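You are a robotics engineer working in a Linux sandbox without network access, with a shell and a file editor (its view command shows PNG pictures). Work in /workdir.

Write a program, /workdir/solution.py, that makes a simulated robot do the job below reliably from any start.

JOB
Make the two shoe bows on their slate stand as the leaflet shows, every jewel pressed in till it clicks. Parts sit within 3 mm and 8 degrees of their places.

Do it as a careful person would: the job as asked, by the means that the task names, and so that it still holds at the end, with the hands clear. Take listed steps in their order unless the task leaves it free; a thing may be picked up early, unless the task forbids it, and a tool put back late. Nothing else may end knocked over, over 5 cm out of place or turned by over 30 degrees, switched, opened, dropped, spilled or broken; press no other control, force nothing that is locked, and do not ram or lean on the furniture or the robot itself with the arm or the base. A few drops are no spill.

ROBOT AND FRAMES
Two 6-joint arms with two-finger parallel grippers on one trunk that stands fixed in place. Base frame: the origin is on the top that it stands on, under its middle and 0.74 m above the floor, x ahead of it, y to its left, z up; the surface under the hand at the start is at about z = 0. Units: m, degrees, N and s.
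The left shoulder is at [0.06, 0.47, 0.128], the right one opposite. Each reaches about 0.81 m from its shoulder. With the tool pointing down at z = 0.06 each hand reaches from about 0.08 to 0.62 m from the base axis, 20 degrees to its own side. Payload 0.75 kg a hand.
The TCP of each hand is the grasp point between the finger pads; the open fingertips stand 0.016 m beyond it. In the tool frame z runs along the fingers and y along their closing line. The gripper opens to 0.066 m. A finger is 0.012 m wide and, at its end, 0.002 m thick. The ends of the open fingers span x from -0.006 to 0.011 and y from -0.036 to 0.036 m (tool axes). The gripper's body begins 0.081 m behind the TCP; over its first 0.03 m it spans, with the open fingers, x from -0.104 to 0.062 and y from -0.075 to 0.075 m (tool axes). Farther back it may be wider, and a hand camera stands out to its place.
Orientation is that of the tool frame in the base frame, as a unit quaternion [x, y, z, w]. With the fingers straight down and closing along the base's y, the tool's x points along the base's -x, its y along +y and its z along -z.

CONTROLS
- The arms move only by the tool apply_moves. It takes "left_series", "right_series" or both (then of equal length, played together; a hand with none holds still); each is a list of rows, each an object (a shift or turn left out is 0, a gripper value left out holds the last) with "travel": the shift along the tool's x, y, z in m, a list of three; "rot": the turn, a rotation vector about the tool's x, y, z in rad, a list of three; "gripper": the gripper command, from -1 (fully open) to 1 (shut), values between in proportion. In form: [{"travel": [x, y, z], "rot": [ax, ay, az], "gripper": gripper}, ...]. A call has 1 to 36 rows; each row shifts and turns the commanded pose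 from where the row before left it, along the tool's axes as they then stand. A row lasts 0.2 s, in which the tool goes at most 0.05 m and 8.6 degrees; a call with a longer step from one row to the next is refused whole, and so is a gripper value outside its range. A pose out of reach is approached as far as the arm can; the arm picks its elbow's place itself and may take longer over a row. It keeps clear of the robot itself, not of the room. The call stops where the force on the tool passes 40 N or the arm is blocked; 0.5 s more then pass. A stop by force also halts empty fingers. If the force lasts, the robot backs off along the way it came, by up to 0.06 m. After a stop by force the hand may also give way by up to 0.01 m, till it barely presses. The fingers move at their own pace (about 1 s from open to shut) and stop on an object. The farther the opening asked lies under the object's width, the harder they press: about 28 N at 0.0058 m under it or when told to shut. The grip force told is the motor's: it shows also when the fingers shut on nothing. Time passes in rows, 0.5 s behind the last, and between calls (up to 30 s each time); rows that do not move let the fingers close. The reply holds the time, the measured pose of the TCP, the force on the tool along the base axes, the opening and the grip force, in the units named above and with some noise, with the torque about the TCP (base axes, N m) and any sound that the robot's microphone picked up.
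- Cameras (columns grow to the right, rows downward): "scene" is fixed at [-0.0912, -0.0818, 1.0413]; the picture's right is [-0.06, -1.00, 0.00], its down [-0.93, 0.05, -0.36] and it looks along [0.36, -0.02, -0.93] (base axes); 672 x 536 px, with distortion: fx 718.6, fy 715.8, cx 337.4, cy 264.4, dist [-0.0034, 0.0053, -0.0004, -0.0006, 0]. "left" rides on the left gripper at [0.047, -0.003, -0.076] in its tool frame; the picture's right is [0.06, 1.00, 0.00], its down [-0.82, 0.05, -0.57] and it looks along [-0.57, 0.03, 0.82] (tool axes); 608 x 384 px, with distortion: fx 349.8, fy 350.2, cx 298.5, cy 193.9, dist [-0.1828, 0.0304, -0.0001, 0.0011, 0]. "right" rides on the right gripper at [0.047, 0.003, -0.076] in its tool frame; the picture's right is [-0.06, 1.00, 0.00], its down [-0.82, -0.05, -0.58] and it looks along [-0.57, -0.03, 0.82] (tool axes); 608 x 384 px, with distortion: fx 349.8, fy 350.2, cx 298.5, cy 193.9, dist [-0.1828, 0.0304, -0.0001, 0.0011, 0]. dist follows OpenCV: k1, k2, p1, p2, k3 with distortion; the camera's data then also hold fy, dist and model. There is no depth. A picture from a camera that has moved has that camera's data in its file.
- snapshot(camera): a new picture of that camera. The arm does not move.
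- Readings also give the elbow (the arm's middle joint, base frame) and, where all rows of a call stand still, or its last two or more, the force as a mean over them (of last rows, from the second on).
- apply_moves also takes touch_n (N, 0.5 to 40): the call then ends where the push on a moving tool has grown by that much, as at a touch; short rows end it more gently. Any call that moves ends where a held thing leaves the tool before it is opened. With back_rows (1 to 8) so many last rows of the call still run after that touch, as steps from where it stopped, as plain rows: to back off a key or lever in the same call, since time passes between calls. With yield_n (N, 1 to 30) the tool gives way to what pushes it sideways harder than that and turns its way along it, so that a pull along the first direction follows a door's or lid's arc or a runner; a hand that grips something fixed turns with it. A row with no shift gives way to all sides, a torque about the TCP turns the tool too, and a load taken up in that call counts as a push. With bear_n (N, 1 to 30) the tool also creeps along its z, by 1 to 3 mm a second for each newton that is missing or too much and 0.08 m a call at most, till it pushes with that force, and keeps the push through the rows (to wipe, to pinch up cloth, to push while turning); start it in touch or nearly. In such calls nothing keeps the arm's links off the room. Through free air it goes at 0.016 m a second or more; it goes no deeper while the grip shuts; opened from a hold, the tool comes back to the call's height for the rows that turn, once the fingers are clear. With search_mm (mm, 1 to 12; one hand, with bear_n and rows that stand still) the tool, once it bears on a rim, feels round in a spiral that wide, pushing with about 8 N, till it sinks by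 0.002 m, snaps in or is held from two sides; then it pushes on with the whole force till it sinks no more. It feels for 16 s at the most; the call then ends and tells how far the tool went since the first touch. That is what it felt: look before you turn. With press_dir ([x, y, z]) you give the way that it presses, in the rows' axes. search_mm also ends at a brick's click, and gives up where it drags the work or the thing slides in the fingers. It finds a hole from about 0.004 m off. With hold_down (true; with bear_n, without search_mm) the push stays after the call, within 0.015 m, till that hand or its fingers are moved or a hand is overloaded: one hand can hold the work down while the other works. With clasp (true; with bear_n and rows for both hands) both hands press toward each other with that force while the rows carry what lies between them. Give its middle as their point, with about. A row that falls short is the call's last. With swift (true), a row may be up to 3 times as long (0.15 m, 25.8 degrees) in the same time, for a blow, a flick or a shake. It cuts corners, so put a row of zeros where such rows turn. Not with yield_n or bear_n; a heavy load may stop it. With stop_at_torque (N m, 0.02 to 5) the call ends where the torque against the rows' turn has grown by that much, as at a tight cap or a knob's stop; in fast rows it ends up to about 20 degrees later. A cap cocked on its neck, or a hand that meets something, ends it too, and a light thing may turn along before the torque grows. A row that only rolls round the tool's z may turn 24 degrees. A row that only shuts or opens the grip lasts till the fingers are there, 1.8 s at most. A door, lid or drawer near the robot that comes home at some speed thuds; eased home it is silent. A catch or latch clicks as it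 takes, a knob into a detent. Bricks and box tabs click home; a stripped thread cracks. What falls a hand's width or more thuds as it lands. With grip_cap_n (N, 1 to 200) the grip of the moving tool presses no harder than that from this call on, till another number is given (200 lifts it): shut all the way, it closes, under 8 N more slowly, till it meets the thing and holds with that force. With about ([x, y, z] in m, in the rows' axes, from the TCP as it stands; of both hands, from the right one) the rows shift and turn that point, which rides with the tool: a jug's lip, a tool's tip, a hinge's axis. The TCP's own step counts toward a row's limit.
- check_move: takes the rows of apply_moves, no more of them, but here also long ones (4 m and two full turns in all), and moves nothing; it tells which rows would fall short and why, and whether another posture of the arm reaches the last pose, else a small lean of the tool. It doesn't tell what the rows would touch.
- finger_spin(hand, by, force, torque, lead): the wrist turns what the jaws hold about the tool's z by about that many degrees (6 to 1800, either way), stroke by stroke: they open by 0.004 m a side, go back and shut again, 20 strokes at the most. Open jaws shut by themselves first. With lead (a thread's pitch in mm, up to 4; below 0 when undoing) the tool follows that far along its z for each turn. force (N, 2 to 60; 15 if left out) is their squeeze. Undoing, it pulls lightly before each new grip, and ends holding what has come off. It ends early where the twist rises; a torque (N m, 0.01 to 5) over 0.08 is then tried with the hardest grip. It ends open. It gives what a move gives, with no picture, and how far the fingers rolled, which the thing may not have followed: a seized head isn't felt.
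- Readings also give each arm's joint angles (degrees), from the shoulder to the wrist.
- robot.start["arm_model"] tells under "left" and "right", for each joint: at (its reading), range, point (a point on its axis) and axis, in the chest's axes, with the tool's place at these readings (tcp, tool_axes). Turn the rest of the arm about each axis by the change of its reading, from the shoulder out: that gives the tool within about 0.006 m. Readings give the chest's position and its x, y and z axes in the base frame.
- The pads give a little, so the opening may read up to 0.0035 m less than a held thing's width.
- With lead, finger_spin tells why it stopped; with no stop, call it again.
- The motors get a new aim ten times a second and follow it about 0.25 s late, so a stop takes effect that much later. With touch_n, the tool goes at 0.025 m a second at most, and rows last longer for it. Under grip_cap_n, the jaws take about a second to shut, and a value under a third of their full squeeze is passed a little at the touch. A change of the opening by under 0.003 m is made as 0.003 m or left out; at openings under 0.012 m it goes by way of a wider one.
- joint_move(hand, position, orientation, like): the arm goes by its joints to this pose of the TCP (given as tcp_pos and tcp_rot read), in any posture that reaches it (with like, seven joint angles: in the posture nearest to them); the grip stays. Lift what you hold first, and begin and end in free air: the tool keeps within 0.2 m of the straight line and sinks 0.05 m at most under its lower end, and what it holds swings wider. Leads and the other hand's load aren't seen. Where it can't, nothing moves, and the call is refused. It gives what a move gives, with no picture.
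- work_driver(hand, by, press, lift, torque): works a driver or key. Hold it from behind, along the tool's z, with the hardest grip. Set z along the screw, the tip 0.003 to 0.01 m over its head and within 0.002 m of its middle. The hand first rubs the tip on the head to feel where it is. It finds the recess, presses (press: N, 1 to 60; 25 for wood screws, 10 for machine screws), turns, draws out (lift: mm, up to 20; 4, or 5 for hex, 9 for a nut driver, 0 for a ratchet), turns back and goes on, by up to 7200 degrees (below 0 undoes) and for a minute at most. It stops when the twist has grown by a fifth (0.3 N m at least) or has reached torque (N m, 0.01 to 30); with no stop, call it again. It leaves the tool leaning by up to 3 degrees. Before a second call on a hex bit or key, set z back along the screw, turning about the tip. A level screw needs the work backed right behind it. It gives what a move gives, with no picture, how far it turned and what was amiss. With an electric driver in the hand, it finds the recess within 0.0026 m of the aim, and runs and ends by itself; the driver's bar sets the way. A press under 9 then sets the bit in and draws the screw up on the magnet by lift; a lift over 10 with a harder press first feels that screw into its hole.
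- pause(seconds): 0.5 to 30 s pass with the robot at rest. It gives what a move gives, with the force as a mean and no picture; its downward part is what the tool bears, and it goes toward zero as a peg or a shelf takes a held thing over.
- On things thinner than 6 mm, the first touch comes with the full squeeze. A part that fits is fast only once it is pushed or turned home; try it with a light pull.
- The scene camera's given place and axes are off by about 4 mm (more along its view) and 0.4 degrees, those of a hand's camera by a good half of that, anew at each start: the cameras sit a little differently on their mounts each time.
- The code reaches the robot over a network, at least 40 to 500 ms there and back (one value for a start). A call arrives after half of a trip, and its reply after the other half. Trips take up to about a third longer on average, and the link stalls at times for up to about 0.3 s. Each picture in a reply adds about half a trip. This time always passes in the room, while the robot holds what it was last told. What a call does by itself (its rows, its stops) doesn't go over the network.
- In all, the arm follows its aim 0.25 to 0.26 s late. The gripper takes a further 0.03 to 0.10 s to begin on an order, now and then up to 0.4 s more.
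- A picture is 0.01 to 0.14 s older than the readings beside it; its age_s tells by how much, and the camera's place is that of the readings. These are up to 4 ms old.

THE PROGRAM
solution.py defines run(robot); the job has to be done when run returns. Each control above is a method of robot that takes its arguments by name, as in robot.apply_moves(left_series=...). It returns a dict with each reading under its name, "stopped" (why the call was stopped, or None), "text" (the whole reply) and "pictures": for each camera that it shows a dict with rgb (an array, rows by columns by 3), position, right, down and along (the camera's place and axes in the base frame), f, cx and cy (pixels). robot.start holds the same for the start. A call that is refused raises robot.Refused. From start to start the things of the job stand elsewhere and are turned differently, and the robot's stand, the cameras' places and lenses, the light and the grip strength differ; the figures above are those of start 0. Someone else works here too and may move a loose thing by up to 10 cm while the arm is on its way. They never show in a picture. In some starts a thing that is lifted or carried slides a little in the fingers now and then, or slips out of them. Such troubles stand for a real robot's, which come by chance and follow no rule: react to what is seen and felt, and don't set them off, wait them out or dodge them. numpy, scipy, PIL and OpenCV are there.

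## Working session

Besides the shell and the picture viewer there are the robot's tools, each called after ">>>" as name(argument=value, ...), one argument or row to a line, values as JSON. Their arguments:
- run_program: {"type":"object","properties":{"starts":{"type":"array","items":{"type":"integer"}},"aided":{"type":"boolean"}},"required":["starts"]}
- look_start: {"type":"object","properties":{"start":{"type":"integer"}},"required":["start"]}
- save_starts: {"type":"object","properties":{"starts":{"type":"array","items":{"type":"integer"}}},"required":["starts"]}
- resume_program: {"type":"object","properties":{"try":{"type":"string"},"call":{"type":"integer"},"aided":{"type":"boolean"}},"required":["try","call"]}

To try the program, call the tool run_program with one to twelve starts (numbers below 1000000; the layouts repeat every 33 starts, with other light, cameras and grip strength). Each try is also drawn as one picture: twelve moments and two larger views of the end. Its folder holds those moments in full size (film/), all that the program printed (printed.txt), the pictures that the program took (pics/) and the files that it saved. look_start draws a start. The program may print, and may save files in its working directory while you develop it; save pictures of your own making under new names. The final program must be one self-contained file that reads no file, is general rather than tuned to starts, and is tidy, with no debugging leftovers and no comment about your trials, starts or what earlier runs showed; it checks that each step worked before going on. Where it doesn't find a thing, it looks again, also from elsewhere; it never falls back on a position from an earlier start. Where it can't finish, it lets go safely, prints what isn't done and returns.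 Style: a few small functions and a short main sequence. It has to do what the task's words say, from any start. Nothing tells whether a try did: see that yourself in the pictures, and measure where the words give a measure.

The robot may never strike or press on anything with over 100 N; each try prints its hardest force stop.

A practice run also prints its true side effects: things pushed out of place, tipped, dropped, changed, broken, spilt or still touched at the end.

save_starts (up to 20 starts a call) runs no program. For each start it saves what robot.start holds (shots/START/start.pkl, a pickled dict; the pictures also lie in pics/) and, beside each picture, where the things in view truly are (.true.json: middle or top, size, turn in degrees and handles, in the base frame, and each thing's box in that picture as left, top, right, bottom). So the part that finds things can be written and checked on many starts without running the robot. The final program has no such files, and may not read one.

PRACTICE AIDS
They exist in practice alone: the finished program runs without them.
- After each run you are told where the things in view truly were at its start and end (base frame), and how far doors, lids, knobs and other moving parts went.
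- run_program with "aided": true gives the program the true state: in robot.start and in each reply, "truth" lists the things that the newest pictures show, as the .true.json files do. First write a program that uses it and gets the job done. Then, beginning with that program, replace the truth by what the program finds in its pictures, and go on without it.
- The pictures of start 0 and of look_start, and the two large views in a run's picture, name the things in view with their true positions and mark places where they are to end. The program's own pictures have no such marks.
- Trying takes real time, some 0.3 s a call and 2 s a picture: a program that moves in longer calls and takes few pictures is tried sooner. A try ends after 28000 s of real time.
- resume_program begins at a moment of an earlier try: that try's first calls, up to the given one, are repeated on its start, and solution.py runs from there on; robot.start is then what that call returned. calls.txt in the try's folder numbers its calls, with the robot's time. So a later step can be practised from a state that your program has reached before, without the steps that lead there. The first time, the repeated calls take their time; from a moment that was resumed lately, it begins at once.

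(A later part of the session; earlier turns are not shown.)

```bash
cd /workdir && cat src/head.txt src/a_geometry.py src/b_view.py src/c_stage.py
```

```text
"""Builds two shoe bows on their slate: tails, bows, knot jewels, inner jewels, outer jewels.

Each arm first learns from pictures of the slate where its fingertips truly are. Every part
is then found, gripped, lined up by the hand's camera, put in, and checked before the next.
"""
import math
from collections import namedtuple
from contextlib import suppress
from copy import copy
from itertools import chain, product
from operator import itemgetter

import cv2
import numpy as np
from scipy.ndimage import gaussian_filter1d, maximum_filter, median_filter
from scipy.spatial.transform import Rotation

cv2.setNumThreads(1)
MM, DEG = 0.001, np.pi / 180
X, Y, Z = np.eye(3)
first = itemgetter(0)


class Trouble(Exception):
    """A step did not work out as planned."""


# ---------------------------------------------------------------- rigid poses

def shift(x=0.0, y=0.0, z=0.0):
    pose = np.eye(4)
    pose[:3, 3] = x, y, z
    return pose


def turn(axis, degrees):
    pose = np.eye(4)
    pose[:3, :3] = cv2.Rodrigues(np.asarray(axis, float) * degrees * DEG)[0]
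    return pose


def inverse(pose):
    back = np.eye(4)
    back[:3, :3] = pose[:3, :3].T
    back[:3, 3] = -pose[:3, 3] @ pose[:3, :3]
    return back


def carry(pose, points):
    return points @ pose[:3, :3].T + pose[:3, 3]


def nudge(pose, step):
    """Shift a pose by step[:3] and turn it about its own origin by step[3:]."""
    moved = pose.copy()
    moved[:3, :3] = cv2.Rodrigues(np.array(step[3:], float))[0] @ pose[:3, :3]
    moved[:3, 3] += step[:3]
    return moved


def difference(pose, base):
    """The step that nudges base onto pose."""
    spin = Rotation.from_matrix(pose[:3, :3] @ base[:3, :3].T).as_rotvec()
    return np.r_[pose[:3, 3] - base[:3, 3], spin]


def raised(pose, height):
    return shift(z=height) @ pose


def length(vector):
    return np.linalg.norm(vector, axis=-1)


def unit(vector):
    return vector / (length(vector)[..., None] + 1e-12)


def heading(vector):
    return math.degrees(math.atan2(vector[1], vector[0]))


def tilt(pose):
    """Degrees between a pose's z axis and straight up."""
    return math.degrees(math.acos(np.clip(pose[2, 2], -1, 1)))


def level(pose, z=None):
    """A pose without its tilt, at its own height or the one given."""
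    return shift(*pose[:2, 3], pose[2, 3] if z is None else z) @ turn(Z, heading(pose[:, 0]))


def trust(millimetres, degrees, frame=np.eye(4)):
    """Information matrix of a pose that is known to within these spreads along a frame's axes."""
    spread = np.r_[np.broadcast_to(millimetres, 3) * MM, np.broadcast_to(degrees, 3) * DEG]
    axes = np.kron(np.eye(2), frame[:3, :3])
    return axes @ np.diag(spread ** -2.0) @ axes.T


def along(corners, spacing):
    """Points spread round a polygon, and the side's direction at each."""
    points, directions = [], []
    for a, b in zip(corners, np.roll(corners, -1, axis=0)):
        count = max(1, round(length(b - a) / spacing))
        points += [a + (b - a) * (k + 0.5) / count for k in range(count)]
        directions += [unit(b - a)] * count
    return np.array(points), np.array(directions)


def flat(points, z=0.0, x=0.0, y=0.0):
    """Points of a plan drawn in millimetres, as points in space."""
    points = np.asarray(points, float)
    return (np.c_[points, np.zeros(len(points))] + (x, y, z)) * MM


def oblong(half_x, half_y):
    return np.array([(-1, -1), (1, -1), (1, 1), (-1, 1)]) * (half_x, half_y)


def circle(radius, count=20):
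    angles = np.arange(count) * 2 * np.pi / count
    return radius * np.c_[np.cos(angles), np.sin(angles)]


def hand(x, y, z, yaw=0.0, pitch=0.0):
    """A pose of the fingertips: pointing down, swung forward by pitch, turned by yaw."""
    return shift(x, y, z) @ turn(Z, yaw) @ turn(Y, 180 - pitch)


# ------------------------------------------------------- pictures and fitting

class View:
    """A hand camera's picture without its lens distortion, and where it was taken."""

    SIZE = (760, 460)

    def __init__(self, picture, width):
        self.focal, self.centre = picture["f"], np.array(self.SIZE) / 2
        lens = np.array([[picture["f"], 0, picture["cx"]],
                         [0, picture["fy"], picture["cy"]], [0, 0, 1]])
        pinhole = np.array([[self.focal, 0, self.centre[0]],
                            [0, self.focal, self.centre[1]], [0, 0, 1]])
        maps = cv2.initUndistortRectifyMap(lens, np.array(picture["dist"], float), None,
                                           pinhole, self.SIZE, cv2.CV_32FC1)
        rgb = np.ascontiguousarray(picture["rgb"][..., :3], np.uint8)
        self.rgb = cv2.remap(rgb, *maps, cv2.INTER_CUBIC, borderMode=cv2.BORDER_REPLICATE)
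        inside = cv2.remap(np.ones(rgb.shape[:2], np.uint8), *maps, cv2.INTER_NEAREST)
        self.inside = self.free = cv2.erode(inside, np.ones((3, 3)))
        self.grey, self.tint = np.percentile(rgb[::4, ::4].mean(2), 92), np.ones(3)
        axes = np.stack([picture[name] for name in ("right", "down", "along")], 1)
        self.read = shift(*picture["position"])  # the camera's pose as the robot reads it
        self.read[:3, :3] = Rotation.from_matrix(axes).as_matrix()
        self.pose, self.tips, self.width = self.read, None, width

    def project(self, points):
        seen = (points - self.pose[:3, 3]) @ self.pose[:3, :3]
        return seen[..., :2] / np.maximum(seen[..., 2:], 1e-3) * self.focal + self.centre

    def cast(self, pixel, z):
        """The point at height z that a pixel shows."""
        ray = self.pose[:3, :3] @ np.r_[(pixel - self.centre) / self.focal, 1]
        return self.pose[:3, 3] + ray * (z - self.pose[2, 3]) / min(ray[2], -1e-3)

    def sample(self, pixels):
        """Colours, with the paper as white, and whether the fingers leave them in view."""
        grid = np.clip(pixels, -9, 9999).astype(np.float32).reshape(len(pixels), -1, 2)
        rgb = cv2.remap(self.rgb, grid, None, cv2.INTER_LINEAR) / np.float32(self.grey * self.tint)
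        free = cv2.remap(self.free, grid, None, cv2.INTER_NEAREST) > 0
        return rgb.reshape(*pixels.shape[:-1], 3), free.reshape(pixels.shape[:-1])

    def hide(self, points, margin):
        """Leave these points and a margin round them out of all that is sought in this view."""
        pixels = np.int32(self.project(points))
        pixels = pixels[((pixels >= 0) & (pixels < self.SIZE)).all(1)]
        if len(pixels):
            gap = np.ones_like(self.free)
            gap[pixels[:, 1], pixels[:, 0]] = 0
            radius = margin * self.focal / length(points.mean(0) - self.pose[:3, 3])
            self.free = self.free & (cv2.distanceTransform(gap, cv2.DIST_L2, 3) > radius)

    def edges(self, tone, points, tangents, outward, reach):
        """Seek the steepest fall of tone across each point of an outline."""
        pixels = self.project(points)
        ahead = unit(self.project(points + tangents * 1e-4) - pixels)
        across, out = ahead[:, ::-1] * (-1, 1), self.project(points + outward * 1e-4) - pixels
        across *= np.sign((out * across).sum(1))[:, None]
        offsets = np.arange(-reach - 3, reach + 3.1, 0.5)
        lines = pixels[:, None] + offsets[:, None] * across[:, None]
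        strips = lines[:, None] + np.arange(-2, 3)[:, None, None] * ahead[:, None, None]
        rgb, free = self.sample(strips)
        free = cv2.erode(free.all(1).astype(np.uint8), np.ones((1, 7))) > 0
        fall = -2 * gaussian_filter1d(tone(rgb.mean(1)), 2, axis=1, order=1)
        found, offset = steepest(np.where(free, fall, 0), offsets, reach)
        return free[:, len(offsets) // 2], found, pixels + offset[:, None] * across, across

    def slopes(self, points, across, pivot):
        """How far the points move across their edges for a step about the pivot."""
        seen = (points - self.pose[:3, 3]) @ self.pose[:3, :3]
        slope = np.c_[across, -(across * seen[:, :2]).sum(1) / seen[:, 2]]
        slope = slope * (self.focal / seen[:, 2:]) @ self.pose[:3, :3].T
        return np.c_[slope, np.cross(points - pivot, slope)]


def steepest(fall, offsets, reach):
    """Whether each row has a peak, and at which offset; near ones are preferred."""
    fall[:, :5] = fall[:, -5:] = 0
    best = (fall * (1 - 0.4 * (offsets / (reach + 1)) ** 2)).argmax(1).clip(1, len(offsets) - 2)
    before, peak, after = (fall[np.arange(len(best)), best + k] for k in (-1, 0, 1))
    fine = 0.25 * (before - after) / np.minimum(before - 2 * peak + after, -1e-9)
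    return (peak > 0.02) & (before > 0) & (after > 0), offsets[best] + fine.clip(-0.5, 0.5)


Hits = namedtuple("Hits", "view sought points pixels across bleeds")


class Fit:
    """Lay a thing's outline on the edges in the views, starting from a guessed pose.

    outline(eye, view) lists (tone, points, tangents, outward) in the thing's frame.
    """

    def __init__(self, outline, views, guess, prior, reaches, pivot=None):
        hinge = shift(*(guess[:3, 3] if pivot is None else pivot))
        step, self.pose = np.zeros(6), guess
        for reach in reaches:
            edges = [hits for view in views for hits in self.gather(outline, view, reach)]
            for _ in range(4):
                self.information, pull, self.matched = np.zeros((6, 6)), prior @ step, 0
                for hits in edges:
                    pull += self.weigh(hits, hinge[:3, 3] + step[:3], max(reach / 4, 0.7))
                step -= np.linalg.solve(self.information + prior, pull)
                self.pose = nudge(hinge, step) @ inverse(hinge) @ guess
        self.sought = sum(hits.sought for hits in edges)
        self.share = self.matched / max(1, self.sought)

    def gather(self, outline, view, reach):
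        """The edges that a view shows within reach of the outline."""
        eye = carry(inverse(self.pose), view.pose[:3, 3])
        axes = self.pose[:3, :3].T
        for tone, points, tangents, outward in outline(eye, view):
            if len(points):
                shown, found, pixels, across = view.edges(
                    tone, carry(self.pose, points), tangents @ axes, outward @ axes, reach)
                yield Hits(view, shown.sum(), points[found], pixels[found], across[found],
                           hasattr(tone, "bleeds"))

    def weigh(self, hits, pivot, spread):
        """Count these edges in, and give their pull on the pose."""
        points = carry(self.pose, hits.points)
        miss = ((hits.view.project(points) - hits.pixels) * hits.across).sum(1)
        slopes = hits.view.slopes(points, hits.across, pivot)
        if hits.bleeds and len(miss):
            miss -= np.clip(np.median(miss), -1.5, 1.5)
        weights = (spread * (1 + (miss / spread) ** 2 / 2)) ** -2
        if hits.bleeds:
            slopes -= weights @ slopes / (weights.sum() + 2)
        self.information += slopes.T @ (slopes * weights[:, None])
        self.matched += (abs(miss) < 1.3).sum()
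        return slopes.T @ (weights * miss)


def best_fit(fits):
    return max(fits, key=lambda fit: fit.matched)


def silhouette(rim, depth, eye):
    """The outline of a plate: its top rim, or its foot where a side faces the eye."""
    points, tangents = rim
    outward = np.cross(tangents, Z)
    facing = ((eye - points) * outward).sum(1) > 0
    return points - np.outer(facing, Z) * depth, tangents, outward


def darkness(rgb):
    return -rgb.mean(-1) ** 2.2


def blackness(rgb):
    """Darkness against the light close by, so that an edge in shadow outweighs the shadow's own."""
    dark = darkness(rgb)
    light = maximum_filter(-dark, (1, 13)) + 0.01
    return 0.35 * np.cumsum(np.gradient(dark, axis=1) / light, axis=1)


def paleness(rgb):
    return 3 * (rgb[..., 2] - rgb[..., 0]) / (rgb.sum(-1) + 0.1)


# ------------------------------------------------------------------ the stage
# All places are in the slate's frame: the origin lies on the table under the
# slate's middle, x points away from the robot and y to its left.

BOARD_TOP, SLATE_EDGE, SLATE_TOP, PEG_TOP, POST_TOP = 10.0, 21.1, 22.0, 31.0, 46.0
SLATE = flat(oblong(57.5, 165), SLATE_TOP)
BOARD = flat(oblong(140, 380), BOARD_TOP, x=62)
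PAPER = flat(oblong(134.2, 374.2), BOARD_TOP, x=62)
POST_X, POST_Y = 17.5, 83.0
POSTS = [flat(oblong(6.5, 4.5), POST_TOP, POST_X, y) for y in (POST_Y, -POST_Y)]
LEAFLET_FOOT, LEAFLET_HALF, LEAFLET_SLOPE = 230.5 * MM, 235 * MM, 1.38
PEGS = [flat(circle(9, 14), PEG_TOP, 20, y) for y in (-133, -33, 33, 133)]
BARE_PAPER = flat([(x, y) for x, y in product(range(-60, 190, 12), range(-360, 361, 12))
                   if x > 75 or abs(y) > 185], BOARD_TOP)
SLATE_RIM, PAPER_RIM = along(flat(SLATE[:, :2] / MM, SLATE_EDGE), 5 * MM), along(PAPER, 12 * MM)


def slate_outline(eye, view):
    return [(blackness, *silhouette(SLATE_RIM, (SLATE_EDGE - BOARD_TOP) * MM, eye))]


def stage_outline(eye, view):
    return slate_outline(eye, view) + [(paleness, *silhouette(PAPER_RIM, 0, eye))]


def best_stamp(image, plan, cell, margins, yaws):
    """Score, row, column and yaw at which an outline best covers what is bright in an image."""
    half = int(length(plan).max() * MM / cell) + margins[-1] + 1
    best = (-1, 0, 0, 0)
    for yaw in yaws:
        stamp = np.zeros((2 * half + 1,) * 2, np.uint8)
        corners = carry(turn(Z, yaw), flat(plan))[:, 1::-1] / cell + half
        cv2.fillPoly(stamp, [np.int32(corners * 16)], 1, shift=4)
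        near, far = (cv2.dilate(stamp, np.ones((2 * margin + 1,) * 2)) for margin in margins)
        kernel = np.float32(stamp / stamp.sum() - (far - near) / (far - near).sum())
        score = cv2.filter2D(np.float32(image), -1, kernel, borderType=cv2.BORDER_CONSTANT)
        best = max(best, (score.max(), *np.unravel_index(score.argmax(), score.shape), yaw))
    return best


def seek_slate(view):
    """Find the dark oblong in a picture whose camera is only roughly known."""
    steps = np.arange(-150, 151) * 4 * MM
    x, y = np.meshgrid(steps + view.pose[0, 3], steps + view.pose[1, 3], indexing="ij")
    rgb, free = view.sample(view.project(np.dstack([x, y, np.full_like(x, SLATE_TOP * MM)])))
    dark = np.clip((0.62 - rgb.mean(-1)) / 0.12, -1, 1) - 2 * (np.ptp(rgb, axis=-1) > 0.22)
    score, row, column, yaw = best_stamp(np.maximum(dark, -1) * free, SLATE[:, :2] / MM,
                                         4 * MM, (0, 4), range(-40, 41, 2))
    return score / 2, shift(x[row, column], y[row, column]) @ turn(Z, yaw)
```

```bash
cd /workdir && cat src/d_arm.py src/e_motion.py
```

```text
# ------------------------------------------------------------------- the arms

class Linkage:
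    """Closed-form kinematics of an arm: swing, shoulder, elbow and three wrist joints."""

    STOPS = np.array([(-173, -90, 7, -173, 0, -173), (173, 79, 164, 173, 124, 173)])
    LOW, HIGH = np.array([(-168, -85, 18, -165, 14, -168), (168, 76, 160, 165, 121, 168)])

    def __init__(self, model, chest):
        joints = np.array(model["point"])
        self.shoulder = joints[1] + chest
        self.upper, self.fore = length(joints[3] - joints[1]), length(joints[5] - joints[3])
        self.palm = length(model["tcp"] - joints[5])

    def pose(self, angles):
        swing, shoulder, elbow, twist, wrist, roll = angles
        return (shift(*self.shoulder) @ turn(Z, swing) @ turn(Y, shoulder) @ shift(z=self.upper)
                @ turn(Y, elbow) @ shift(z=self.fore) @ turn(Z, twist) @ turn(Y, wrist)
                @ turn(Z, roll) @ shift(z=self.palm))

    def angles(self, pose, bend=0.0):
        """The joint angles for a pose, or the nearest with the elbow bent this much at least."""
        wrist = pose[:3, 3] - self.palm * pose[:3, 2] - self.shoulder
        a, b = self.upper, self.fore
        elbow = math.acos(min(1, max(-1, (wrist @ wrist - a * a - b * b) / (2 * a * b))))
        elbow = max(elbow, bend * DEG)
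        shoulder = (math.atan2(math.hypot(*wrist[:2]), wrist[2])
                    - math.atan2(b * math.sin(elbow), a + b * math.cos(elbow)))
        swing = heading(wrist)
        rest = (turn(Z, swing) @ turn(Y, (shoulder + elbow) / DEG))[:3, :3].T @ pose[:3, :3]
        return np.array([swing, shoulder / DEG, elbow / DEG, heading(rest[:, 2]), tilt(rest),
                         heading(rest[2] * (-1, 1, 1))])

    def levers(self, angles, tool):
        """How far a point on the tool moves for a turn of each joint, in metres a radian."""
        return np.array([((self.pose(angles + turns) - self.pose(angles - turns)) @ tool)[:3, 3]
                         for turns in np.eye(6)]) / (2 * DEG)

    def nearest(self, pose):
        """The pose itself, or what is left of it within the joints' stops."""
        return self.pose(np.clip(self.angles(pose, self.STOPS[0, 2]), *self.STOPS))


FINGER_EDGES = [((5, 0, 0), (-5, 0, 0), -Y, 0.2, 0.8, 6),
                ((5, 1.64, 0), (11, 14.75, -30), X, 0.05, 0.9, 14),
                ((-5, 0, 0), (-19, 3.87, -40), -Y, 0.1, 1.0, 14)]
FINGER_SHADE = np.array([(5, 0, 0), (5, 1.6, 0), (12.5, 18, -38), (20, 24, -48.6),
                         (20, 150, -48.6), (-33, 150, -80), (-33, 7.7, -80), (-5, 0, 0)]) * MM


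def both_fingers(points, width):
    return [(points + Y * width / 2) * (1, side, 1) for side in (1, -1)]


def finger_outline(eye, view):
    for a, b, outward, begin, end, count in FINGER_EDGES:
        side = np.subtract(b, a)
        points = (a + np.linspace(begin, end, count)[:, None] * side) * MM
        for spots, mirror in zip(both_fingers(points, view.width), ((1, 1, 1), (1, -1, 1))):
            yield (darkness, spots, np.tile(unit(side) * mirror, (count, 1)),
                   np.tile(outward * mirror, (count, 1)))


Sighting = namedtuple("Sighting", "read slopes camera information")


class Body:
    """Where an arm's fingertips truly are, learnt from its own pictures of the stage.

    The errors are the six joints' offsets, the place of the arm's foot and that of the tips.
    """

    TIPS, LENS = shift(3.0 * MM, 0, 16 * MM), np.array([47.0, -2.85, -75.5]) * MM
    SPREAD = np.r_[[3.0] * 6, 0.05, 0.05, 0.008, 0.5 * DEG, 0.5 * DEG, 6 * DEG,
                   [1.5 * MM] * 3, [0.3 * DEG] * 3]

    def __init__(self, start, side):
        self.side, self.sign = side, 1 if side == "left" else -1
        self.link = Linkage(start["arm_model"][side], start["chest position"])
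        self.foot = shift(-0.28, 0.08)
        self.forget()
        self.shunned = []  # poses of the fingertips that the arm failed to reach
        view, read = View(start["pictures"][side], start[side + "_width"]), read_pose(start, side)
        self.lens = inverse(read) @ view.read
        self.lens[:3, 3] = self.LENS * (1, self.sign, 1)
        self.bias = read @ self.lens @ inverse(view.read)
        self.mount = inverse(self.TIPS) @ self.lens
        self.fit_mount([view])

    def forget(self):
        """Go back to knowing nothing of the errors."""
        self.errors, self.doubt, self.sightings = np.zeros(18), np.eye(18), []
        self.tint, self.paper, self.taught = np.ones(3), [], False

    def read_at(self, view):
        """The tool's pose as the robot read it when it took a view."""
        return self.bias @ view.read @ inverse(self.lens)

    def fit_mount(self, views):
        """Place the camera on the hand by the fingers' edges in its pictures."""
        nominal = inverse(self.TIPS) @ self.lens
        poses = [(view.pose, view.free) for view in views]
        for view in views:
            view.pose, view.free = nominal, view.inside
        fit = Fit(finger_outline, views, inverse(self.mount @ inverse(nominal)),
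                  trust(5, 0.25) * len(views), (24, 16, 8, 4, 3), nominal[:3, 3])
        for view, (pose, free) in zip(views, poses):
            view.pose, view.free = pose, free
        if fit.share > 0.5:
            self.mount = inverse(fit.pose) @ nominal

    def tips(self, read, errors=None):
        """Where the fingertips stand when the robot reads the tool at a pose."""
        errors = self.errors if errors is None else errors
        return (nudge(self.foot, errors[6:12]) @ self.link.pose(self.link.angles(read) + errors[:6])
                @ nudge(self.TIPS, errors[12:]))

    def angles_for(self, tips):
        """The joint readings with which the fingertips stand at a pose."""
        pose = (inverse(nudge(self.foot, self.errors[6:12])) @ tips
                @ inverse(nudge(self.TIPS, self.errors[12:])))
        return self.link.angles(pose, 8 + max(0, self.errors[2])) - self.errors[:6]

    def strain(self, tips):
        """How awkward a pose is for the arm; infinite where it is out of reach."""
        angles = self.angles_for(tips)
        if np.any((angles < Linkage.LOW) | (angles > Linkage.HIGH)):
            return math.inf
        _, _, elbow, twist, wrist, roll = abs(angles)
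        excess = np.array([(45 - elbow) / 10, (elbow - 130) / 12, twist / 60, (30 - wrist) / 10,
                           (wrist - 105) / 10, (roll - 100) / 50]).clip(0)
        gaps = (pose - tips for pose in self.shunned)
        return excess @ excess + 15 * sum(
            length(gap[:3, 3]) < 0.07 and length(gap[:3, :3]).max() < 0.4 for gap in gaps)

    def place(self, view):
        """Give a view its camera's pose and hide the fingers in it."""
        view.pose, shade = self.mount, np.zeros_like(view.inside)
        for corners in both_fingers(FINGER_SHADE, view.width):
            cv2.fillPoly(shade, [np.int32(view.project(corners))], 1)
        view.free = view.inside & (1 - cv2.dilate(shade, np.ones((7, 7))))
        view.tips = self.tips(self.read_at(view))
        view.pose, view.tint = view.tips @ self.mount, self.tint
        return view

    def slopes(self, read):
        """How the fingertips move for one spread of each error."""
        here = self.tips(read)
        return np.array([difference(self.tips(read, self.errors + step * 0.01), here) * 100
                         for step in np.diag(self.SPREAD)]).T

    def sight(self, view, guess, starts):
        """Where the camera stood by the stage's outline in a view, if that shows."""
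        read = self.read_at(self.place(view))
        slopes = self.slopes(read)
        doubt = slopes @ self.doubt @ slopes.T + np.linalg.inv(trust(1, 0.2))
        widest = np.sqrt(np.trace(doubt[:3, :3])) * view.focal / view.pose[2, 3]
        reaches = [reach for reach in (26, 16) if reach < 5 * widest] + [9, 5, 3]
        fit = best_fit(Fit(stage_outline, [view], shift(*start) @ guess, np.linalg.inv(doubt),
                           reaches, view.tips[:3, 3]) for start in flat(starts))
        if fit.matched < 30 or fit.share < 0.55:
            return None
        noise = (4 * np.linalg.inv(fit.information + trust(100, 30))
                 + np.linalg.inv(trust(0.15, 0.03)))
        return Sighting(read, slopes, inverse(fit.pose) @ view.pose, np.linalg.inv(noise))

    def learn(self, view, guess=np.eye(4)):
        """Bring the errors and the camera's tint up to date with one more view of the stage."""
        across, lengthwise = {0: (15, 45), 1: (0, 15), 2: (0, 15)}.get(len(self.sightings), (0, 0))
        starts = product(range(-across, across + 1, 15), range(-lengthwise, lengthwise + 1, 15))
        sighting = self.sight(view, guess, sorted(starts, key=length))
        if sighting:
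            self.sightings.append(sighting)
            self.adjust()
            rgb, free = self.place(view).sample(view.project(BARE_PAPER))
            self.paper += list(rgb[free] * view.tint / (rgb[free].mean(1, keepdims=True) + 1e-6))
            self.tint = np.median(self.paper, 0) if self.paper else self.tint
        return sighting

    def review(self, views):
        """Match all views again with what has been learnt, and say whether they agree.

        A shadow can pass for the slate's end in one view, so other places along it are tried.
        """
        self.fit_mount(views)
        self.adjust()
        views = list(map(self.place, views))
        stage = best_fit(Fit(stage_outline, views, shift(y=y * MM), trust(8, 0.3), (16, 9, 5, 3))
                         for y in sorted(range(-75, 76, 15), key=abs)).pose
        for guess in (stage, np.eye(4)):
            sightings = (self.sight(view, guess, [(0, 0)]) for view in views)
            self.sightings = list(filter(None, sightings))
            self.adjust()
        surprises = sorted(self.miss(sighting)[1] for sighting in self.sightings)
        return len(surprises) > 5 and surprises[5] < 9

    def miss(self, sighting):
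        """How far off a sighting the fingertips are reckoned, and how unlikely that is."""
        miss = difference(self.tips(sighting.read), sighting.camera @ inverse(self.mount))
        return miss, miss @ sighting.information @ miss

    def adjust(self):
        """Find the errors that best explain the sightings."""
        self.sightings = [each._replace(slopes=self.slopes(each.read)) for each in self.sightings]
        for _ in range(3):
            normal, pull = np.eye(18), self.errors / self.SPREAD
            for sighting in self.sightings:
                miss, surprise = self.miss(sighting)
                weighed = sighting.slopes.T @ sighting.information / math.sqrt(1 + surprise / 25)
                normal += weighed @ sighting.slopes
                pull += weighed @ miss
            self.doubt = np.linalg.inv(normal)
            self.errors = self.errors - self.doubt @ pull * self.SPREAD


def read_pose(reading, side):
    pose = shift(*reading[side + "_tcp_pos"])
    pose[:3, :3] = Rotation.from_quat(reading[side + "_tcp_rot"]).as_matrix()
    return pose
class Arm(Body):
    """Moves one arm in the slate's frame and takes its pictures."""

    OPEN = 66 * MM
    STIFFNESS = np.array([260, 340, 245, 52, 95, 52]) * DEG  # of the joints, N m a degree
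    PLAY = np.array([0.25, 1.0, 0.9, 0.4, 0.6, 0.45])  # degrees lost when a joint turns back

    def __init__(self, robot, side):
        super().__init__(robot.start, side)
        self.robot, self.lead = robot, np.zeros(6)  # lead: by how much the joints trail their aim
        self.snaps, self.pops = 0, []  # how many jewels were heard going home, and where one popped
        self.load, self.held = None, np.eye(4)  # the part in the fingers, and its pose between them
        self.note(robot.start)
        self.aim = self.read

    def note(self, reading):
        self.read, self.width = read_pose(reading, self.side), reading[self.side + "_width"]
        self.force = np.array(reading[self.side + "_ft_force"])
        heard = str(reading.get("heard"))
        self.snaps += "snap" in heard or "click" in heard
        if "pop" in heard:
            self.pops.append(self.here[:3, 3])
        if "left the tool" in str(reading.get("stopped")):
            self.load = None

    @property
    def here(self):
        return self.tips(self.read)

    def row(self, aim, width):
        """The row that takes the command on to a pose."""
        step = difference(inverse(self.aim) @ aim, np.eye(4))
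        row = {"travel": step[:3].round(4).tolist(), "rot": step[3:].round(3).tolist()}
        if width is not None:
            row["gripper"] = float(np.clip(1 - 2 * width / self.OPEN, -1, 1))
        self.aim = self.aim @ nudge(np.eye(4), row["travel"] + row["rot"])
        return row

    def send(self, aims, width=None, give=0.04):
        """Lead the command through poses given as the robot reads them."""
        for start in range(0, len(aims), 36):
            rows = [self.row(aim, width) for aim in aims[start:start + 36]]
            try:
                reading = self.robot.apply_moves(**{self.side + "_series": rows})
            except self.robot.Refused as refusal:
                self.rejoin()
                raise Trouble(f"a move was refused: {refusal}") from refusal
            self.note(reading)
            if reading["stopped"]:
                self.aim = self.read
                raise Trouble(f"the {self.side} arm {reading['stopped']}")
            lag = difference(self.aim, self.read)
            behind = length(lag[:3]) > give or length(lag[3:]) > 8 * DEG
            if behind or "out of reach" in reading["text"]:
                self.shunned.append(self.tips(self.aim))
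                self.rejoin()
                raise Trouble(f"the {self.side} arm fell short")

    def rejoin(self):
        """Bring the command back to where the hand is, by a small move of the joints."""
        pose = self.link.nearest(raised(self.read, 0.01))
        with suppress(self.robot.Refused):
            self.note(self.robot.joint_move(
                hand=self.side, position=pose[:3, 3].tolist(),
                orientation=Rotation.from_matrix(pose[:3, :3]).as_quat().tolist()))
        self.aim = self.read

    def grip(self, width):
        self.send([self.aim], width)

    def sink(self, depth):
        """Lower the command straight down, or raise it for a depth below zero."""
        count = math.ceil(abs(depth) / (4 * MM) + 1e-6)
        self.send([raised(self.aim, -depth * (k + 1) / count) for k in range(count)])

    def descend(self, depth):
        """Lower the fingertips by this much, unless they meet something first."""
        goal = self.here[2, 3] - depth
        for _ in range(3):
            self.sink(self.here[2, 3] - goal)
            if self.here[2, 3] < goal + 0.8 * MM or self.force[2] > 9:
                break

    def touch(self, depth):
        """Sink till the hand or its load rests on what is thought to lie this far below."""
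        free = self.force[2]
        self.sink(max(depth, MM))
        for _ in range(9):
            height = self.here[2, 3]
            self.sink(1.5 * MM)
            if self.here[2, 3] > height - 0.5 * MM and self.force[2] > free + 3.5:
                return
        raise Trouble("nothing is felt where something should be")

    def press(self, most, depth):
        """Press straight down till something snaps, the force is reached or the depth is made."""
        start, snaps, floor = self.link.angles(self.aim), self.snaps, self.here[2, 3] - depth
        levers, before, push = self.link.levers(start, self.TIPS), self.force, np.zeros(3)
        for _ in range(14):
            push += 3 * Z + (before - self.force) * (0.6, 0.6, 0)
            self.send(self.through([start - levers @ push / self.STIFFNESS]), give=0.1)
            if self.snaps > snaps or self.force[2] > most or self.here[2, 3] < floor:
                break
        self.send(self.through([start]))

    def rise(self, height):
        """Postures that take the hand straight up, taking up the joints' play first."""
        start, top = self.link.angles(self.aim), self.link.nearest(raised(self.read, height))
        turns = self.link.angles(top) - self.link.angles(self.read)
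        play = np.clip(4 * turns, -self.PLAY, self.PLAY) * (turns * self.slack(start) > 0)
        return [start + play + turns * part for part in (0.1, 0.4, 1, 1)]

    def lift(self, height):
        self.send(self.through(self.rise(height)))

    def line(self, start, goal, stride):
        """Poses on a straight way, turning the way round that the wrist allows."""
        goal = self.link.nearest(goal)
        step, ends = difference(goal, start), (self.link.angles(start), self.link.angles(goal))
        wide = abs(ends[1] - ends[0])[3:].max() > 40
        least = math.ceil(max(1, length(step[:3]) / stride, length(step[3:]) / (8 * DEG)))
        for count in range(least, least + 60):
            poses = []
            for part in np.arange(1, count + 1) / count:
                pose = nudge(start, step * part)
                if wide:
                    pose[:3, :3] = self.link.pose(ends[0] + (ends[1] - ends[0]) * part)[:3, :3]
                poses.append(self.link.nearest(pose))
            steps = np.array([difference(b, a) for a, b in zip([start] + poses, poses)])
            if length(steps[:, 3:]).max() < 8.3 * DEG and length(steps[:, :3]).max() < 0.048:
                return poses
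        raise Trouble("the arm has no smooth way there")

    def through(self, postures):
        """The poses that lead the command through these sets of joint angles."""
        aims = [self.aim]
        for angles in postures:
            aims += self.line(aims[-1], self.link.pose(angles), 0.04)
        return aims[1:]

    def move(self, *goals, width=None):
        """Take the fingertips through these poses."""
        self.send(self.through(map(self.angles_for, goals)), width)

    def slack(self, angles):
        """Turns of the joints that lift the hand clear of a posture, each beyond its friction."""
        wrists = [self.link.pose(angles + turns) @ shift(z=-self.link.palm)
                  for turns in ((1.3, -2, -3, 0, 0, 0), 0)]
        turns = self.link.angles(shift(*difference(*wrists)[:3]) @ self.link.pose(angles)) - angles
        turns = (turns + 180) % 360 - 180
        return np.where(turns > -0.7, np.maximum(turns, 1.3), np.minimum(turns, -1.3))

    def swoop(self, goal, before, width=None, gain=1.0):
        """Come down on a pose with every joint turning one known way, so that friction repeats."""
        angles = self.angles_for(goal)
        slack = self.slack(angles)
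        descent = angles + self.lead + np.outer((1, 1, 0.75, 0.5, 0.25, 0.08, 0, 0), slack)
        self.send(self.through([*before, *descent]), width)
        lag = self.link.angles(self.aim) - self.link.angles(self.read)
        self.lead = np.clip(self.lead + gain * (lag - self.lead), -6, 6)

    def settle(self, goal, within):
        """Repeat the swoop till the fingertips stand this near to a pose."""
        for tries in range(6):
            miss = difference(goal, self.here)
            near = length(miss[:2]) < within * (1 + tries / 4) and abs(miss[2]) < 2 * MM
            if near and length(miss[3:]) < DEG:
                break
            way_up = self.rise(np.clip(miss[2] + 24 * MM, 6 * MM, 30 * MM))
            self.swoop(goal, way_up, gain=1 if length(miss[:3]) > 3 * MM else 0.6)

    def picture(self):
        picture = self.robot.snapshot(camera=self.side)["pictures"][self.side]
        view = View(picture, self.width)
        self.read = self.read_at(view)
        return self.place(view)

    def vantage(self, target, distance, yaw, pitch):
        """The pose from which a target shows just beyond the fingertips, so far from them."""
        pose = hand(*target, yaw, pitch)
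        return pose @ shift(*unit(self.mount[:3, 3]) * distance)
```

```bash
cd /workdir && cat src/f_kinds.py src/g_jewels.py src/i_find.py
```

```text
# ------------------------------------------------------------------ the parts
# A part's frame has its origin in the middle of its foot (or hole) and z up.

def colour(hue, span, strength):
    """A tone that goes from 0 to 1 where a picture has this hue."""
    def tone(rgb):
        h, s, v = cv2.cvtColor(np.float32(rgb).reshape(1, -1, 3), cv2.COLOR_RGB2HSV)[0].T
        near = np.clip((span - abs((h - hue + 180) % 360 - 180)) / 8 + 0.5, 0, 1)
        strong = np.clip((s * v / (v + 0.04) - strength) / 0.3 + 0.5, 0, 1)
        return (near * strong).reshape(rgb.shape[:-1])
    tone.bleeds = True  # the colour ends a little short of a thing's true edge, or beyond it
    return tone


def filled(outline, heights):
    """Points that fill an outline at these heights."""
    grid = np.array(list(product(np.arange(-70, 70.1, 1.4), repeat=2)))
    contour = np.float32(outline)
    grid = grid[[cv2.pointPolygonTest(contour, tuple(point), False) > 0 for point in grid]]
    edge = along(flat(outline), 1.4 * MM)[0][:, :2] / MM
    return np.vstack([flat(np.vstack([grid, edge]), height) for height in heights])


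class Grip:
    """A way to take a part: where the pads meet it, how wide it is there, and at which turns."""

    def __init__(self, spot, yaw, width, turns, roll=0, makeshift=False):
        self.frame = shift(*np.multiply(spot, MM)) @ turn(Z, yaw) @ turn(X, roll)
        self.width, self.turns, self.makeshift = width * MM, turns, makeshift


class Plate:
    """A tail or a bow."""

    def __init__(self, name, count, tone, plan, rings, grips):
        self.name, self.count, self.tone, self.plan = name, count, tone, plan
        self.rings, self.grips, self.turns = rings, grips, grips[0].turns
        self.rim = along(flat(plan, BEVEL), 2.5 * MM)
        self.circles = [along(flat(circle(radius)[::way], RING_TOP, x), 3 * MM)
                        for x, inner in rings for radius, way in ((inner, 1), (inner + 2, -1))]
        self.cloud = np.vstack([filled(plan, (0, PLATE_TOP))]
                               + [flat(circle(inner + 1, 60), RING_TOP, x) for x, inner in rings])
        self.middle = self.cloud.mean(0)

    def outline(self, eye, view):
        """The plate's rim, where it doesn't show right beside a ring, and the rings' edges."""
        rim = silhouette(self.rim, (BEVEL - 0.3) * MM, eye)
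        rays = eye - rim[0]
        points = rim[0] + rays * (RING_TOP * MM - rim[0][:, 2:]) / rays[:, 2:]
        for x, radius in self.rings:
            clear = length(points[:, :2] / MM - (x, 0)) > radius + 3.5
            points, rim = points[clear], [each[clear] for each in rim]
        edges = [rim] + [silhouette(ring, 0, eye) for ring in self.circles]
        return [(self.tone, *map(np.vstack, zip(*edges)))]


class Jewel:
    """A mirror-bright body under a coloured crown, as a stack of rings."""

    def __init__(self, name, count, tone, girdle, shoulder, table, grips):
        self.name, self.count, self.tone, self.turns = name, count, tone, grips[0].turns
        self.grips = grips + [Grip((0, 0, 8), 0, 16, [0], roll, True) for roll in (90, -90)]
        self.round, self.middle = len(girdle) > 4, 7 * MM * Z
        self.cloud = np.vstack([filled(girdle, (0, 5, 10)), filled(shoulder, [13.3]),
                                filled(table, [16])])
        fillet = 1.0 if self.round else 0.3
        profile = [(girdle * 0, 0), (girdle - fillet * unit(girdle), 0), (girdle, fillet),
                   (girdle, 10), (shoulder, 13.3), (table, 16), (table * 0, 16)]
        rings = np.array([flat(*ring) for ring in profile])
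        ahead = np.roll(rings, -1, axis=1)
        facets = np.cross(ahead[:-1] - rings[1:], ahead[1:] - rings[:-1]) / 2
        self.mark_edges(rings, ahead, facets)
        self.mark_crown(rings[3:], facets[3:])

    def mark_edges(self, rings, ahead, facets):
        """Points on all edges, the facets on both sides of each, and whether it is a sharp one."""
        corners = range(rings.shape[1])
        edges = [(rings[k, i], ahead[k, i], facets[k - 1, i], facets[k, i], k in (1, 3))
                 for k in range(1, 6) for i in corners]
        edges += [(rings[k, i], rings[k + 1, i], facets[k, i - 1], facets[k, i], not self.round)
                  for k in range(2, 5) for i in corners]
        if not self.round:
            socket = flat(oblong(4.4, 6.4))
            edges += [(socket[i - 1], socket[i], -Z, -Z, True) for i in range(4)]
        self.points, self.tangents, *self.sides, self.sharp = map(np.array, zip(*[
            (a + (b - a) * (k + 0.5) / count, (b - a) / count, *rest) for a, b, *rest in edges
            for count in [math.ceil(length(b - a) / (2.5 * MM))] for k in range(count)]))
        self.girth = length(ahead[3] - rings[3]).sum()

    def mark_crown(self, rings, facets):
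        """Spots all over the crown, and the area that each stands for."""
        parts = [0.5] if self.round else np.arange(0.1, 1, 0.2)
        belts = 0.55 * rings[:-1] + 0.45 * rings[1:]
        self.spots = np.vstack([belts + (np.roll(belts, -1, axis=1) - belts) * part
                                for part in parts]).reshape(-1, 3)
        self.areas = np.tile(facets.reshape(-1, 3), (len(parts), 1)) / len(parts)
        self.area = facets[..., 2].sum()


def round_jewel(name, tone, radius):
    return Jewel(name, 4, tone, circle(radius), circle(0.82 * radius), circle(0.52 * radius),
                 [Grip((0, 0, 5.5), 0, 2 * radius, range(0, 360, 15))])


def mirrored(half, axis):
    return np.vstack([half, np.multiply(half, axis)[::-1]])


BEVEL, PLATE_TOP, RING_TOP, INNER_RING, OUTER_RING = 8.0, 9.0, 11.7, 26.0, 50.0
BOW_FOOT, JEWEL_FOOT, RIM_TOP = 31.0, 40.0, 43.0
GOLD_TONE = colour(53, 13, 0.46)
TAIL_PLAN = mirrored([(0.1, -16.2), (17.9, -60.2), (26.3, -47.4), (40, -51.8), (12, 13.2)], (-1, 1))
BOW_PLAN = mirrored(mirrored([(65, 0.1), (66.5, 12), (64.55, 22.8), (58.15, 28.3), (45, 28.25),
                              (27.85, 22.55), (11, 13)], (-1, 1)), (1, -1))
BOW_RINGS = [(INNER_RING, 7.3), (OUTER_RING, 9.8), (-INNER_RING, 7.3), (-OUTER_RING, 9.8)]
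TAIL_GRIPS = [Grip((side * 19.7, -32.7, 4.5), side * 22.7 + way, 22.5, [0])
              for side in (1, -1) for way in (90, -90)]
BOW_GRIPS = [Grip((x, 0, 4.5), 0, width, [0, 180], makeshift=x != 0)
             for x, width in ((0, 26), (51, 56.5), (-51, 56.5))]
TAIL = Plate("tail", 2, GOLD_TONE, TAIL_PLAN, [], TAIL_GRIPS)
RED = Plate("red bow", 1, colour(2, 18, 0.42), BOW_PLAN, BOW_RINGS, BOW_GRIPS)
BLUE = Plate("blue bow", 1, colour(220, 25, 0.44), BOW_PLAN, BOW_RINGS, BOW_GRIPS)
KNOT = Jewel("knot jewel", 2, colour(320, 28, 0.28),
             oblong(11, 14), oblong(8.8, 11.8), oblong(5.8, 8.8),
             [Grip((0, 0, 5.5), yaw, width, [0, 180]) for yaw, width in ((0, 28), (90, 22))])
GREEN = round_jewel("green jewel", colour(140, 40, 0.35), 7)
YELLOW = round_jewel("yellow jewel", GOLD_TONE, 9.5)
KINDS = TAIL, RED, BLUE, KNOT, GREEN, YELLOW


class Part:
    """A part as last seen, and its place once it sits there."""

    def __init__(self, kind, pose):
        self.kind, self.pose, self.place = kind, pose, None
        self.post = np.zeros(3)  # how far off the middle of a bow's hole its post stands

    @property
    def middle(self):
        return carry(self.pose, self.kind.middle)

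    @property
    def cloud(self):
        return carry(self.pose, self.kind.cloud)

    def gap(self, spot):
        return length(self.cloud[:, :2] - spot[:2]).min()

    def lies_at(self, pose):
        return any(length(carry(pose @ turn(Z, spin), self.kind.cloud) - self.cloud).mean() < 6 * MM
                   for spin in self.kind.turns) and length((self.pose - pose)[:3, 3]) < 3.5 * MM


def without(view, parts, margin=2 * MM):
    """A copy of a view in which these parts are hidden."""
    view = copy(view)
    for part in parts:
        view.hide(part.cloud, margin)
    return view


class Place:
    """Where a part belongs: on a post, or so far along the bow that sits at another place."""

    def __init__(self, kind, side, height, carrier=None, ring=0):
        self.kind, self.carrier, self.height = kind, carrier, height * MM
        self.spot = np.array([POST_X, side * POST_Y - ring, height]) * MM
        self.entry = ((RIM_TOP if ring else POST_TOP) - height) * MM  # where it first meets either
        self.offset = np.array([ring, 0, height - BOW_FOOT]) * MM
        self.clicked = False


def leaflet_steps():
    """The places, step by step as the leaflet shows them, each from right to left."""
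    bows = {side: Place(kind, side, BOW_FOOT) for side, kind in ((-1, BLUE), (1, RED))}
    jewels = [[Place(kind, side, JEWEL_FOOT, bows[side], ring) for side in bows for ring in rings]
              for kind, rings in ((KNOT, [0]), (GREEN, [INNER_RING, -INNER_RING]),
                                  (YELLOW, [OUTER_RING, -OUTER_RING]))]
    return [[Place(TAIL, side, SLATE_TOP) for side in bows], list(bows.values()), *jewels]
# ------------------------------------------------------ how a jewel is lying

class Glimpse:
    """A cut-out of a view round a spot, as maps of its edges and of a crown's colour."""

    HALF, PER_METRE = 90, 3000

    def __init__(self, view, spot, kind, blur):
        self.view, self.middle = view, view.project(spot)
        self.zoom = self.PER_METRE * carry(inverse(view.pose), spot)[2] / view.focal
        steps = np.arange(-self.HALF, self.HALF + 1) / self.zoom
        rgb, free = view.sample(np.dstack(np.meshgrid(steps, steps)) + self.middle)
        soft = cv2.GaussianBlur(np.log(rgb + 0.12), (0, 0), max(0.9, 0.8 * self.zoom))
        down, right = np.gradient(soft * max(1, self.zoom), axis=(0, 1))
        xx, xy, yy = (np.mean(a * b, -1) for a, b in ((right, right), (right, down), (down, down)))
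        energy = xx + yy + 0.018 ** 2
        tone = kind.tone(rgb)
        glare = rgb.min(-1) * view.grey > 235
        crown = tone - (1 - tone) * np.clip((rgb.max(-1) - 0.12) / 0.25, 0, 1) * ~glare
        maps = np.dstack([(yy - xx) / energy, -2 * xy / energy, crown]) * free[..., None]
        self.maps = cv2.GaussianBlur(np.float32(maps), (0, 0), blur * self.PER_METRE)
        self.shown = free[60:-60, 60:-60].mean()

    def project(self, points):
        return (self.view.project(points) - self.middle) * self.zoom + self.HALF

    def score(self, kind, pose, shifts, above=-1.0):
        """How well a jewel (above a height) at a pose, and at each shift, explains the cut-out."""
        eye = unit(carry(inverse(pose), self.view.pose[:3, 3]) - kind.middle)
        one, other = (side @ eye > 0 for side in kind.sides)
        shown = ((one != other) | (kind.sharp & one)) & (kind.points[:, 2] > above)
        facing = kind.areas @ eye > 0
        pixels = self.project(carry(pose, np.vstack([kind.points[shown], kind.spots[facing]])))
        ends = self.project(carry(pose, kind.points[shown] + kind.tangents[shown]))
        run = (ends - pixels[:len(ends)]) @ (1, 1j) / (kind.girth * self.PER_METRE)
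        doubled = run * run / (abs(run) + 1e-9)
        weights = np.zeros((len(pixels), 3), np.float32)
        weights[:len(run), 0], weights[:len(run), 1] = doubled.real, doubled.imag
        weights[len(run):, 2] = kind.areas[facing] @ eye / kind.area
        moves = self.project(carry(pose, kind.middle) + np.vstack([[0, 0, 0], shifts]))
        grid = np.float32(moves[1:] - moves[0])[:, None] + np.float32(pixels)
        found = cv2.remap(self.maps, grid, None, cv2.INTER_LINEAR)
        return found.reshape(len(shifts), -1) @ weights.ravel() - 0.12 * abs(run).sum()


def lattice(reach, step, heights=(0,)):
    steps = np.arange(-round(reach / step), round(reach / step) + 1) * step
    return np.array(list(product(steps, steps, heights)))


def lowest(kind, pose):
    return (kind.cloud @ pose[2, :3]).min() + pose[2, 3]


def best_shift(kind, glimpses, pose, shifts, floor):
    """The best score and pose among shifts of a pose that do not go far through the floor."""
    scores = np.zeros(len(shifts))
    for glimpse in glimpses:
        scores += glimpse.score(kind, pose, shifts) / len(glimpses)
    scores -= 0.1 * np.maximum(0, (floor - lowest(kind, pose) - shifts[:, 2]) / MM - 1)
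    return scores.max(), shift(*shifts[scores.argmax()]) @ pose


def polish(kind, glimpses, pose, axes, rise, floor):
    """Climb to the best pose nearby, turning about these axes by less and less."""
    for angle in (8, 8, 4, 4, 2):
        step = angle / 12 * MM
        shifts = lattice(2 * step, step, (0, step, -step) if rise else (0,))
        for axis in axes or [Z]:
            pivot = shift(*carry(pose, kind.middle))
            turned = [pivot @ turn(axis, way) @ inverse(pivot) @ pose
                      for way in ((0, angle, -angle) if axes else (0,))]
            score, pose = max((best_shift(kind, glimpses, each, shifts, floor) for each in turned),
                              key=first)
    return score, pose


def attitudes(kind, tipped):
    """Ways that a jewel may be turned."""
    for lean in range(0, 181 if tipped else 1, 15):
        for swing in np.linspace(0, 360, max(1, round(24 * math.sin(lean * DEG))), endpoint=False):
            for spin in [0] if kind.round else range(0, 180, 15):
                yield turn(Z, swing) @ turn(Y, lean) @ turn(Z, spin)


def seek_jewel(kind, views, spot, floors, reach, tipped):
    """The score and pose of a jewel that rests on one of the floors near a spot."""
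    coarse, fine = ([Glimpse(view, spot, kind, blur * MM) for view in views] for blur in (0.7, 0.3))
    shifts = lattice(reach, 1.5 * MM, floors)
    found = []
    for attitude in attitudes(kind, tipped):
        middle = carry(attitude, kind.middle)
        pose = shift(*spot[:2] - middle[:2], -lowest(kind, attitude)) @ attitude
        found.append(best_shift(kind, coarse, pose, shifts, min(floors)))
    axes = [X, Y] * tipped + [Z] * (tipped or not kind.round)
    poses = [pose for _, pose in sorted(found, key=first)[-12 if tipped else -2:]]
    return max((polish(kind, fine, pose, axes, tipped, min(floors)) for pose in poses), key=first)


# --------------------------------------------------------- finding the parts

class Plan:
    """The views laid flat this far over the stage and blended, without leaflet and robot."""

    CELL = 2 * MM

    def __init__(self, views, stage, over):
        x, y = np.meshgrid(np.arange(-0.28, 0.34, self.CELL), np.arange(-0.52, 0.52, self.CELL),
                           indexing="ij")
        heights = stage.heights(np.c_[x.ravel(), y.ravel()], 0).reshape(x.shape)
        self.open = (maximum_filter(heights, 29) < 0.12) & (abs(y) < 0.48)
        floor = np.where((x < LEAFLET_FOOT) & (heights < 0.11), heights, 0)
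        ramp = cv2.GaussianBlur(maximum_filter(floor.clip(0, BOARD_TOP * MM), 27), (0, 0), 7)
        self.floor = np.maximum(floor, ramp)
        z = cv2.GaussianBlur(self.floor, (0, 0), 1) + over
        self.points, self.layers = np.dstack([x, y, z]), []
        behind = (x - LEAFLET_FOOT) * LEAFLET_SLOPE - z
        for view in views:
            eye = view.pose[:3, 3]
            before = eye[2] - (eye[0] - LEAFLET_FOOT) * LEAFLET_SLOPE
            crossing = eye[1] + (y - eye[1]) * before / np.maximum(before + behind, 1e-3)
            printed = (behind > 8 * MM) & (abs(crossing) < LEAFLET_HALF)
            steep = (eye[2] - z) / length(self.points - eye)
            self.layers.append((view, np.float32(view.project(self.points)),
                                np.float32(steep ** 6 / (eye[2] - z) ** 2 * ~printed)))

    def blend(self, tone, hidden):
        """A map of a tone, with some parts left out."""
        total, weights = 0, 0.05
        for view, pixels, weight in self.layers:
            rgb, free = without(view, hidden, 3 * MM).sample(pixels)
            total, weights = total + tone(rgb) * weight * free, weights + weight * free
        return np.float32(total / weights * self.open)

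    def peaks(self, image, least):
        """The spots where an image is brightest, the best first."""
        image = cv2.GaussianBlur(image, (0, 0), 1.7)
        top = (image == maximum_filter(image, 9)) & (image > least)
        return self.points[top][np.argsort(-image[top])]


def oddness(rgb):
    """What stands out from the stage, whose edges run along the rows of a plan."""
    r, g, b = np.moveaxis(np.log(rgb + 0.1), -1, 0)
    bands = [np.uint8(np.clip(128 + 90 * band, 0, 255)) for band in ((r + g + b) / 9, b - r, g - r)]
    odd = np.dstack([band / 90 - median_filter(band, (1, 31)) / 90 for band in bands])
    return np.minimum(length(odd), 0.3)


def nearest_views(views, spot, count):
    """The views that show a spot best."""
    def clearness(view):
        ray = view.pose[:3, 3] - spot
        _, free = view.sample(view.project(spot + flat(circle(8, 8))))
        return free.mean() ** 2 * ray[2] / (ray @ ray)
    return [view for view in sorted(views, key=clearness)[-count:] if clearness(view) > 0]


def find_plate(kind, plan, known, ground):
    """A plate that is not known yet, lying flat or leaning on something, if there is one."""
    twins = [part for part in known if part.kind is kind]
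    score, row, column, yaw = best_stamp(plan.blend(kind.tone, twins), kind.plan, plan.CELL, (1, 4),
                                         range(0, 360 // len(kind.turns), 6))
    if score < 0.15:
        return None
    lying = shift(*plan.points[row, column, :2]) @ turn(Z, yaw)
    pivot, fits = shift(*kind.middle), []
    views = nearest_views([view for view, *_ in plan.layers], plan.points[row, column], 5)
    views = [without(view, twins) for view in views]
    for lean, way in [(0, X), *product((12, 24), flat(circle(1, 8)) / MM)]:
        pose = lying @ pivot @ turn(way, lean) @ inverse(pivot)
        cloud = carry(pose, kind.cloud)
        pose = raised(pose, np.percentile(ground.heights(cloud, 0) - cloud[:, 2], 93))
        middle = carry(pose, kind.middle)
        fits.append(Fit(kind.outline, views, pose, trust(5, 6), (9, 6, 4, 3), middle))
    fit = max(fits, key=lambda fit: fit.matched * (1.05 if fit is fits[0] else 1))
    return Part(kind, fit.pose) if fit.share > max(0.4, 0.8 - score) else None


def settled(kind, pose, floors):
    """A jewel's pose, made exactly upright, face down or on its side where it nearly is."""
    lean = tilt(pose)
    rest = 90 * round(lean / 90)
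    if abs(lean - rest) > 12:
        return pose
    pivot = shift(*carry(pose, kind.middle))
    pose = pivot @ turn(unit(np.cross(Z, pose[:3, 2])), rest - lean) @ inverse(pivot) @ pose
    drops = floors - lowest(kind, pose)
    return raised(pose, drops[abs(drops).argmin()].clip(-2 * MM, 2 * MM))


def find_jewel(kinds, views, spot, ground, tipped):
    """The jewel of these kinds that best explains the views of a spot, and its score."""
    floors = np.unique(ground.heights(spot + lattice(9 * MM, 3 * MM), 0).round(3))[:3]
    found = []
    for kind in kinds:
        score, pose = seek_jewel(kind, views, spot, floors, 7.5 * MM, tipped)
        part = Part(kind, settled(kind, pose, floors))
        found.append((score - 0.4 * max(0, ground.sunk(part.cloud) / MM - 0.6), part))
    return max(found, key=first)


def odd_spots(plan, known):
    """Spots beside the slate where something small lies, those at the leaflet's foot first."""
    odd = plan.blend(oddness, known)
    spots = plan.peaks(odd - median_filter(odd, (21, 1)), 0.04)
    spots = spots[(spots[:, 0] < LEAFLET_FOOT + 0.03) & (spots[:, 2] < 0.02)][:24]
    return sorted(spots, key=lambda spot: abs(spot[0] - LEAFLET_FOOT) > 0.02)


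def strange_spots(plan, known):
    """Spots on the slate, and on the plates there, that do not have the colour they should have."""
    def strange(rgb):
        dark = np.clip((0.6 - rgb.max(-1)) / 0.15, 0, 1)
        dark *= np.clip((0.2 - np.ptp(rgb, axis=-1)) / 0.1, 0, 1)
        tones = [1 - KNOT.tone(rgb), RED.tone(rgb) + BLUE.tone(rgb), TAIL.tone(rgb) + dark, dark]
        due = np.select([plan.floor > height for height in (0.044, 0.036, 0.027, 0.015)], tones, 1)
        return np.clip(1 - due, 0, 1)

    image = plan.blend(strange, [part for part in known if isinstance(part.kind, Jewel)])
    return list(plan.peaks(cv2.morphologyEx(image, cv2.MORPH_OPEN, np.ones((3, 3))), 0.3)[:10])
```

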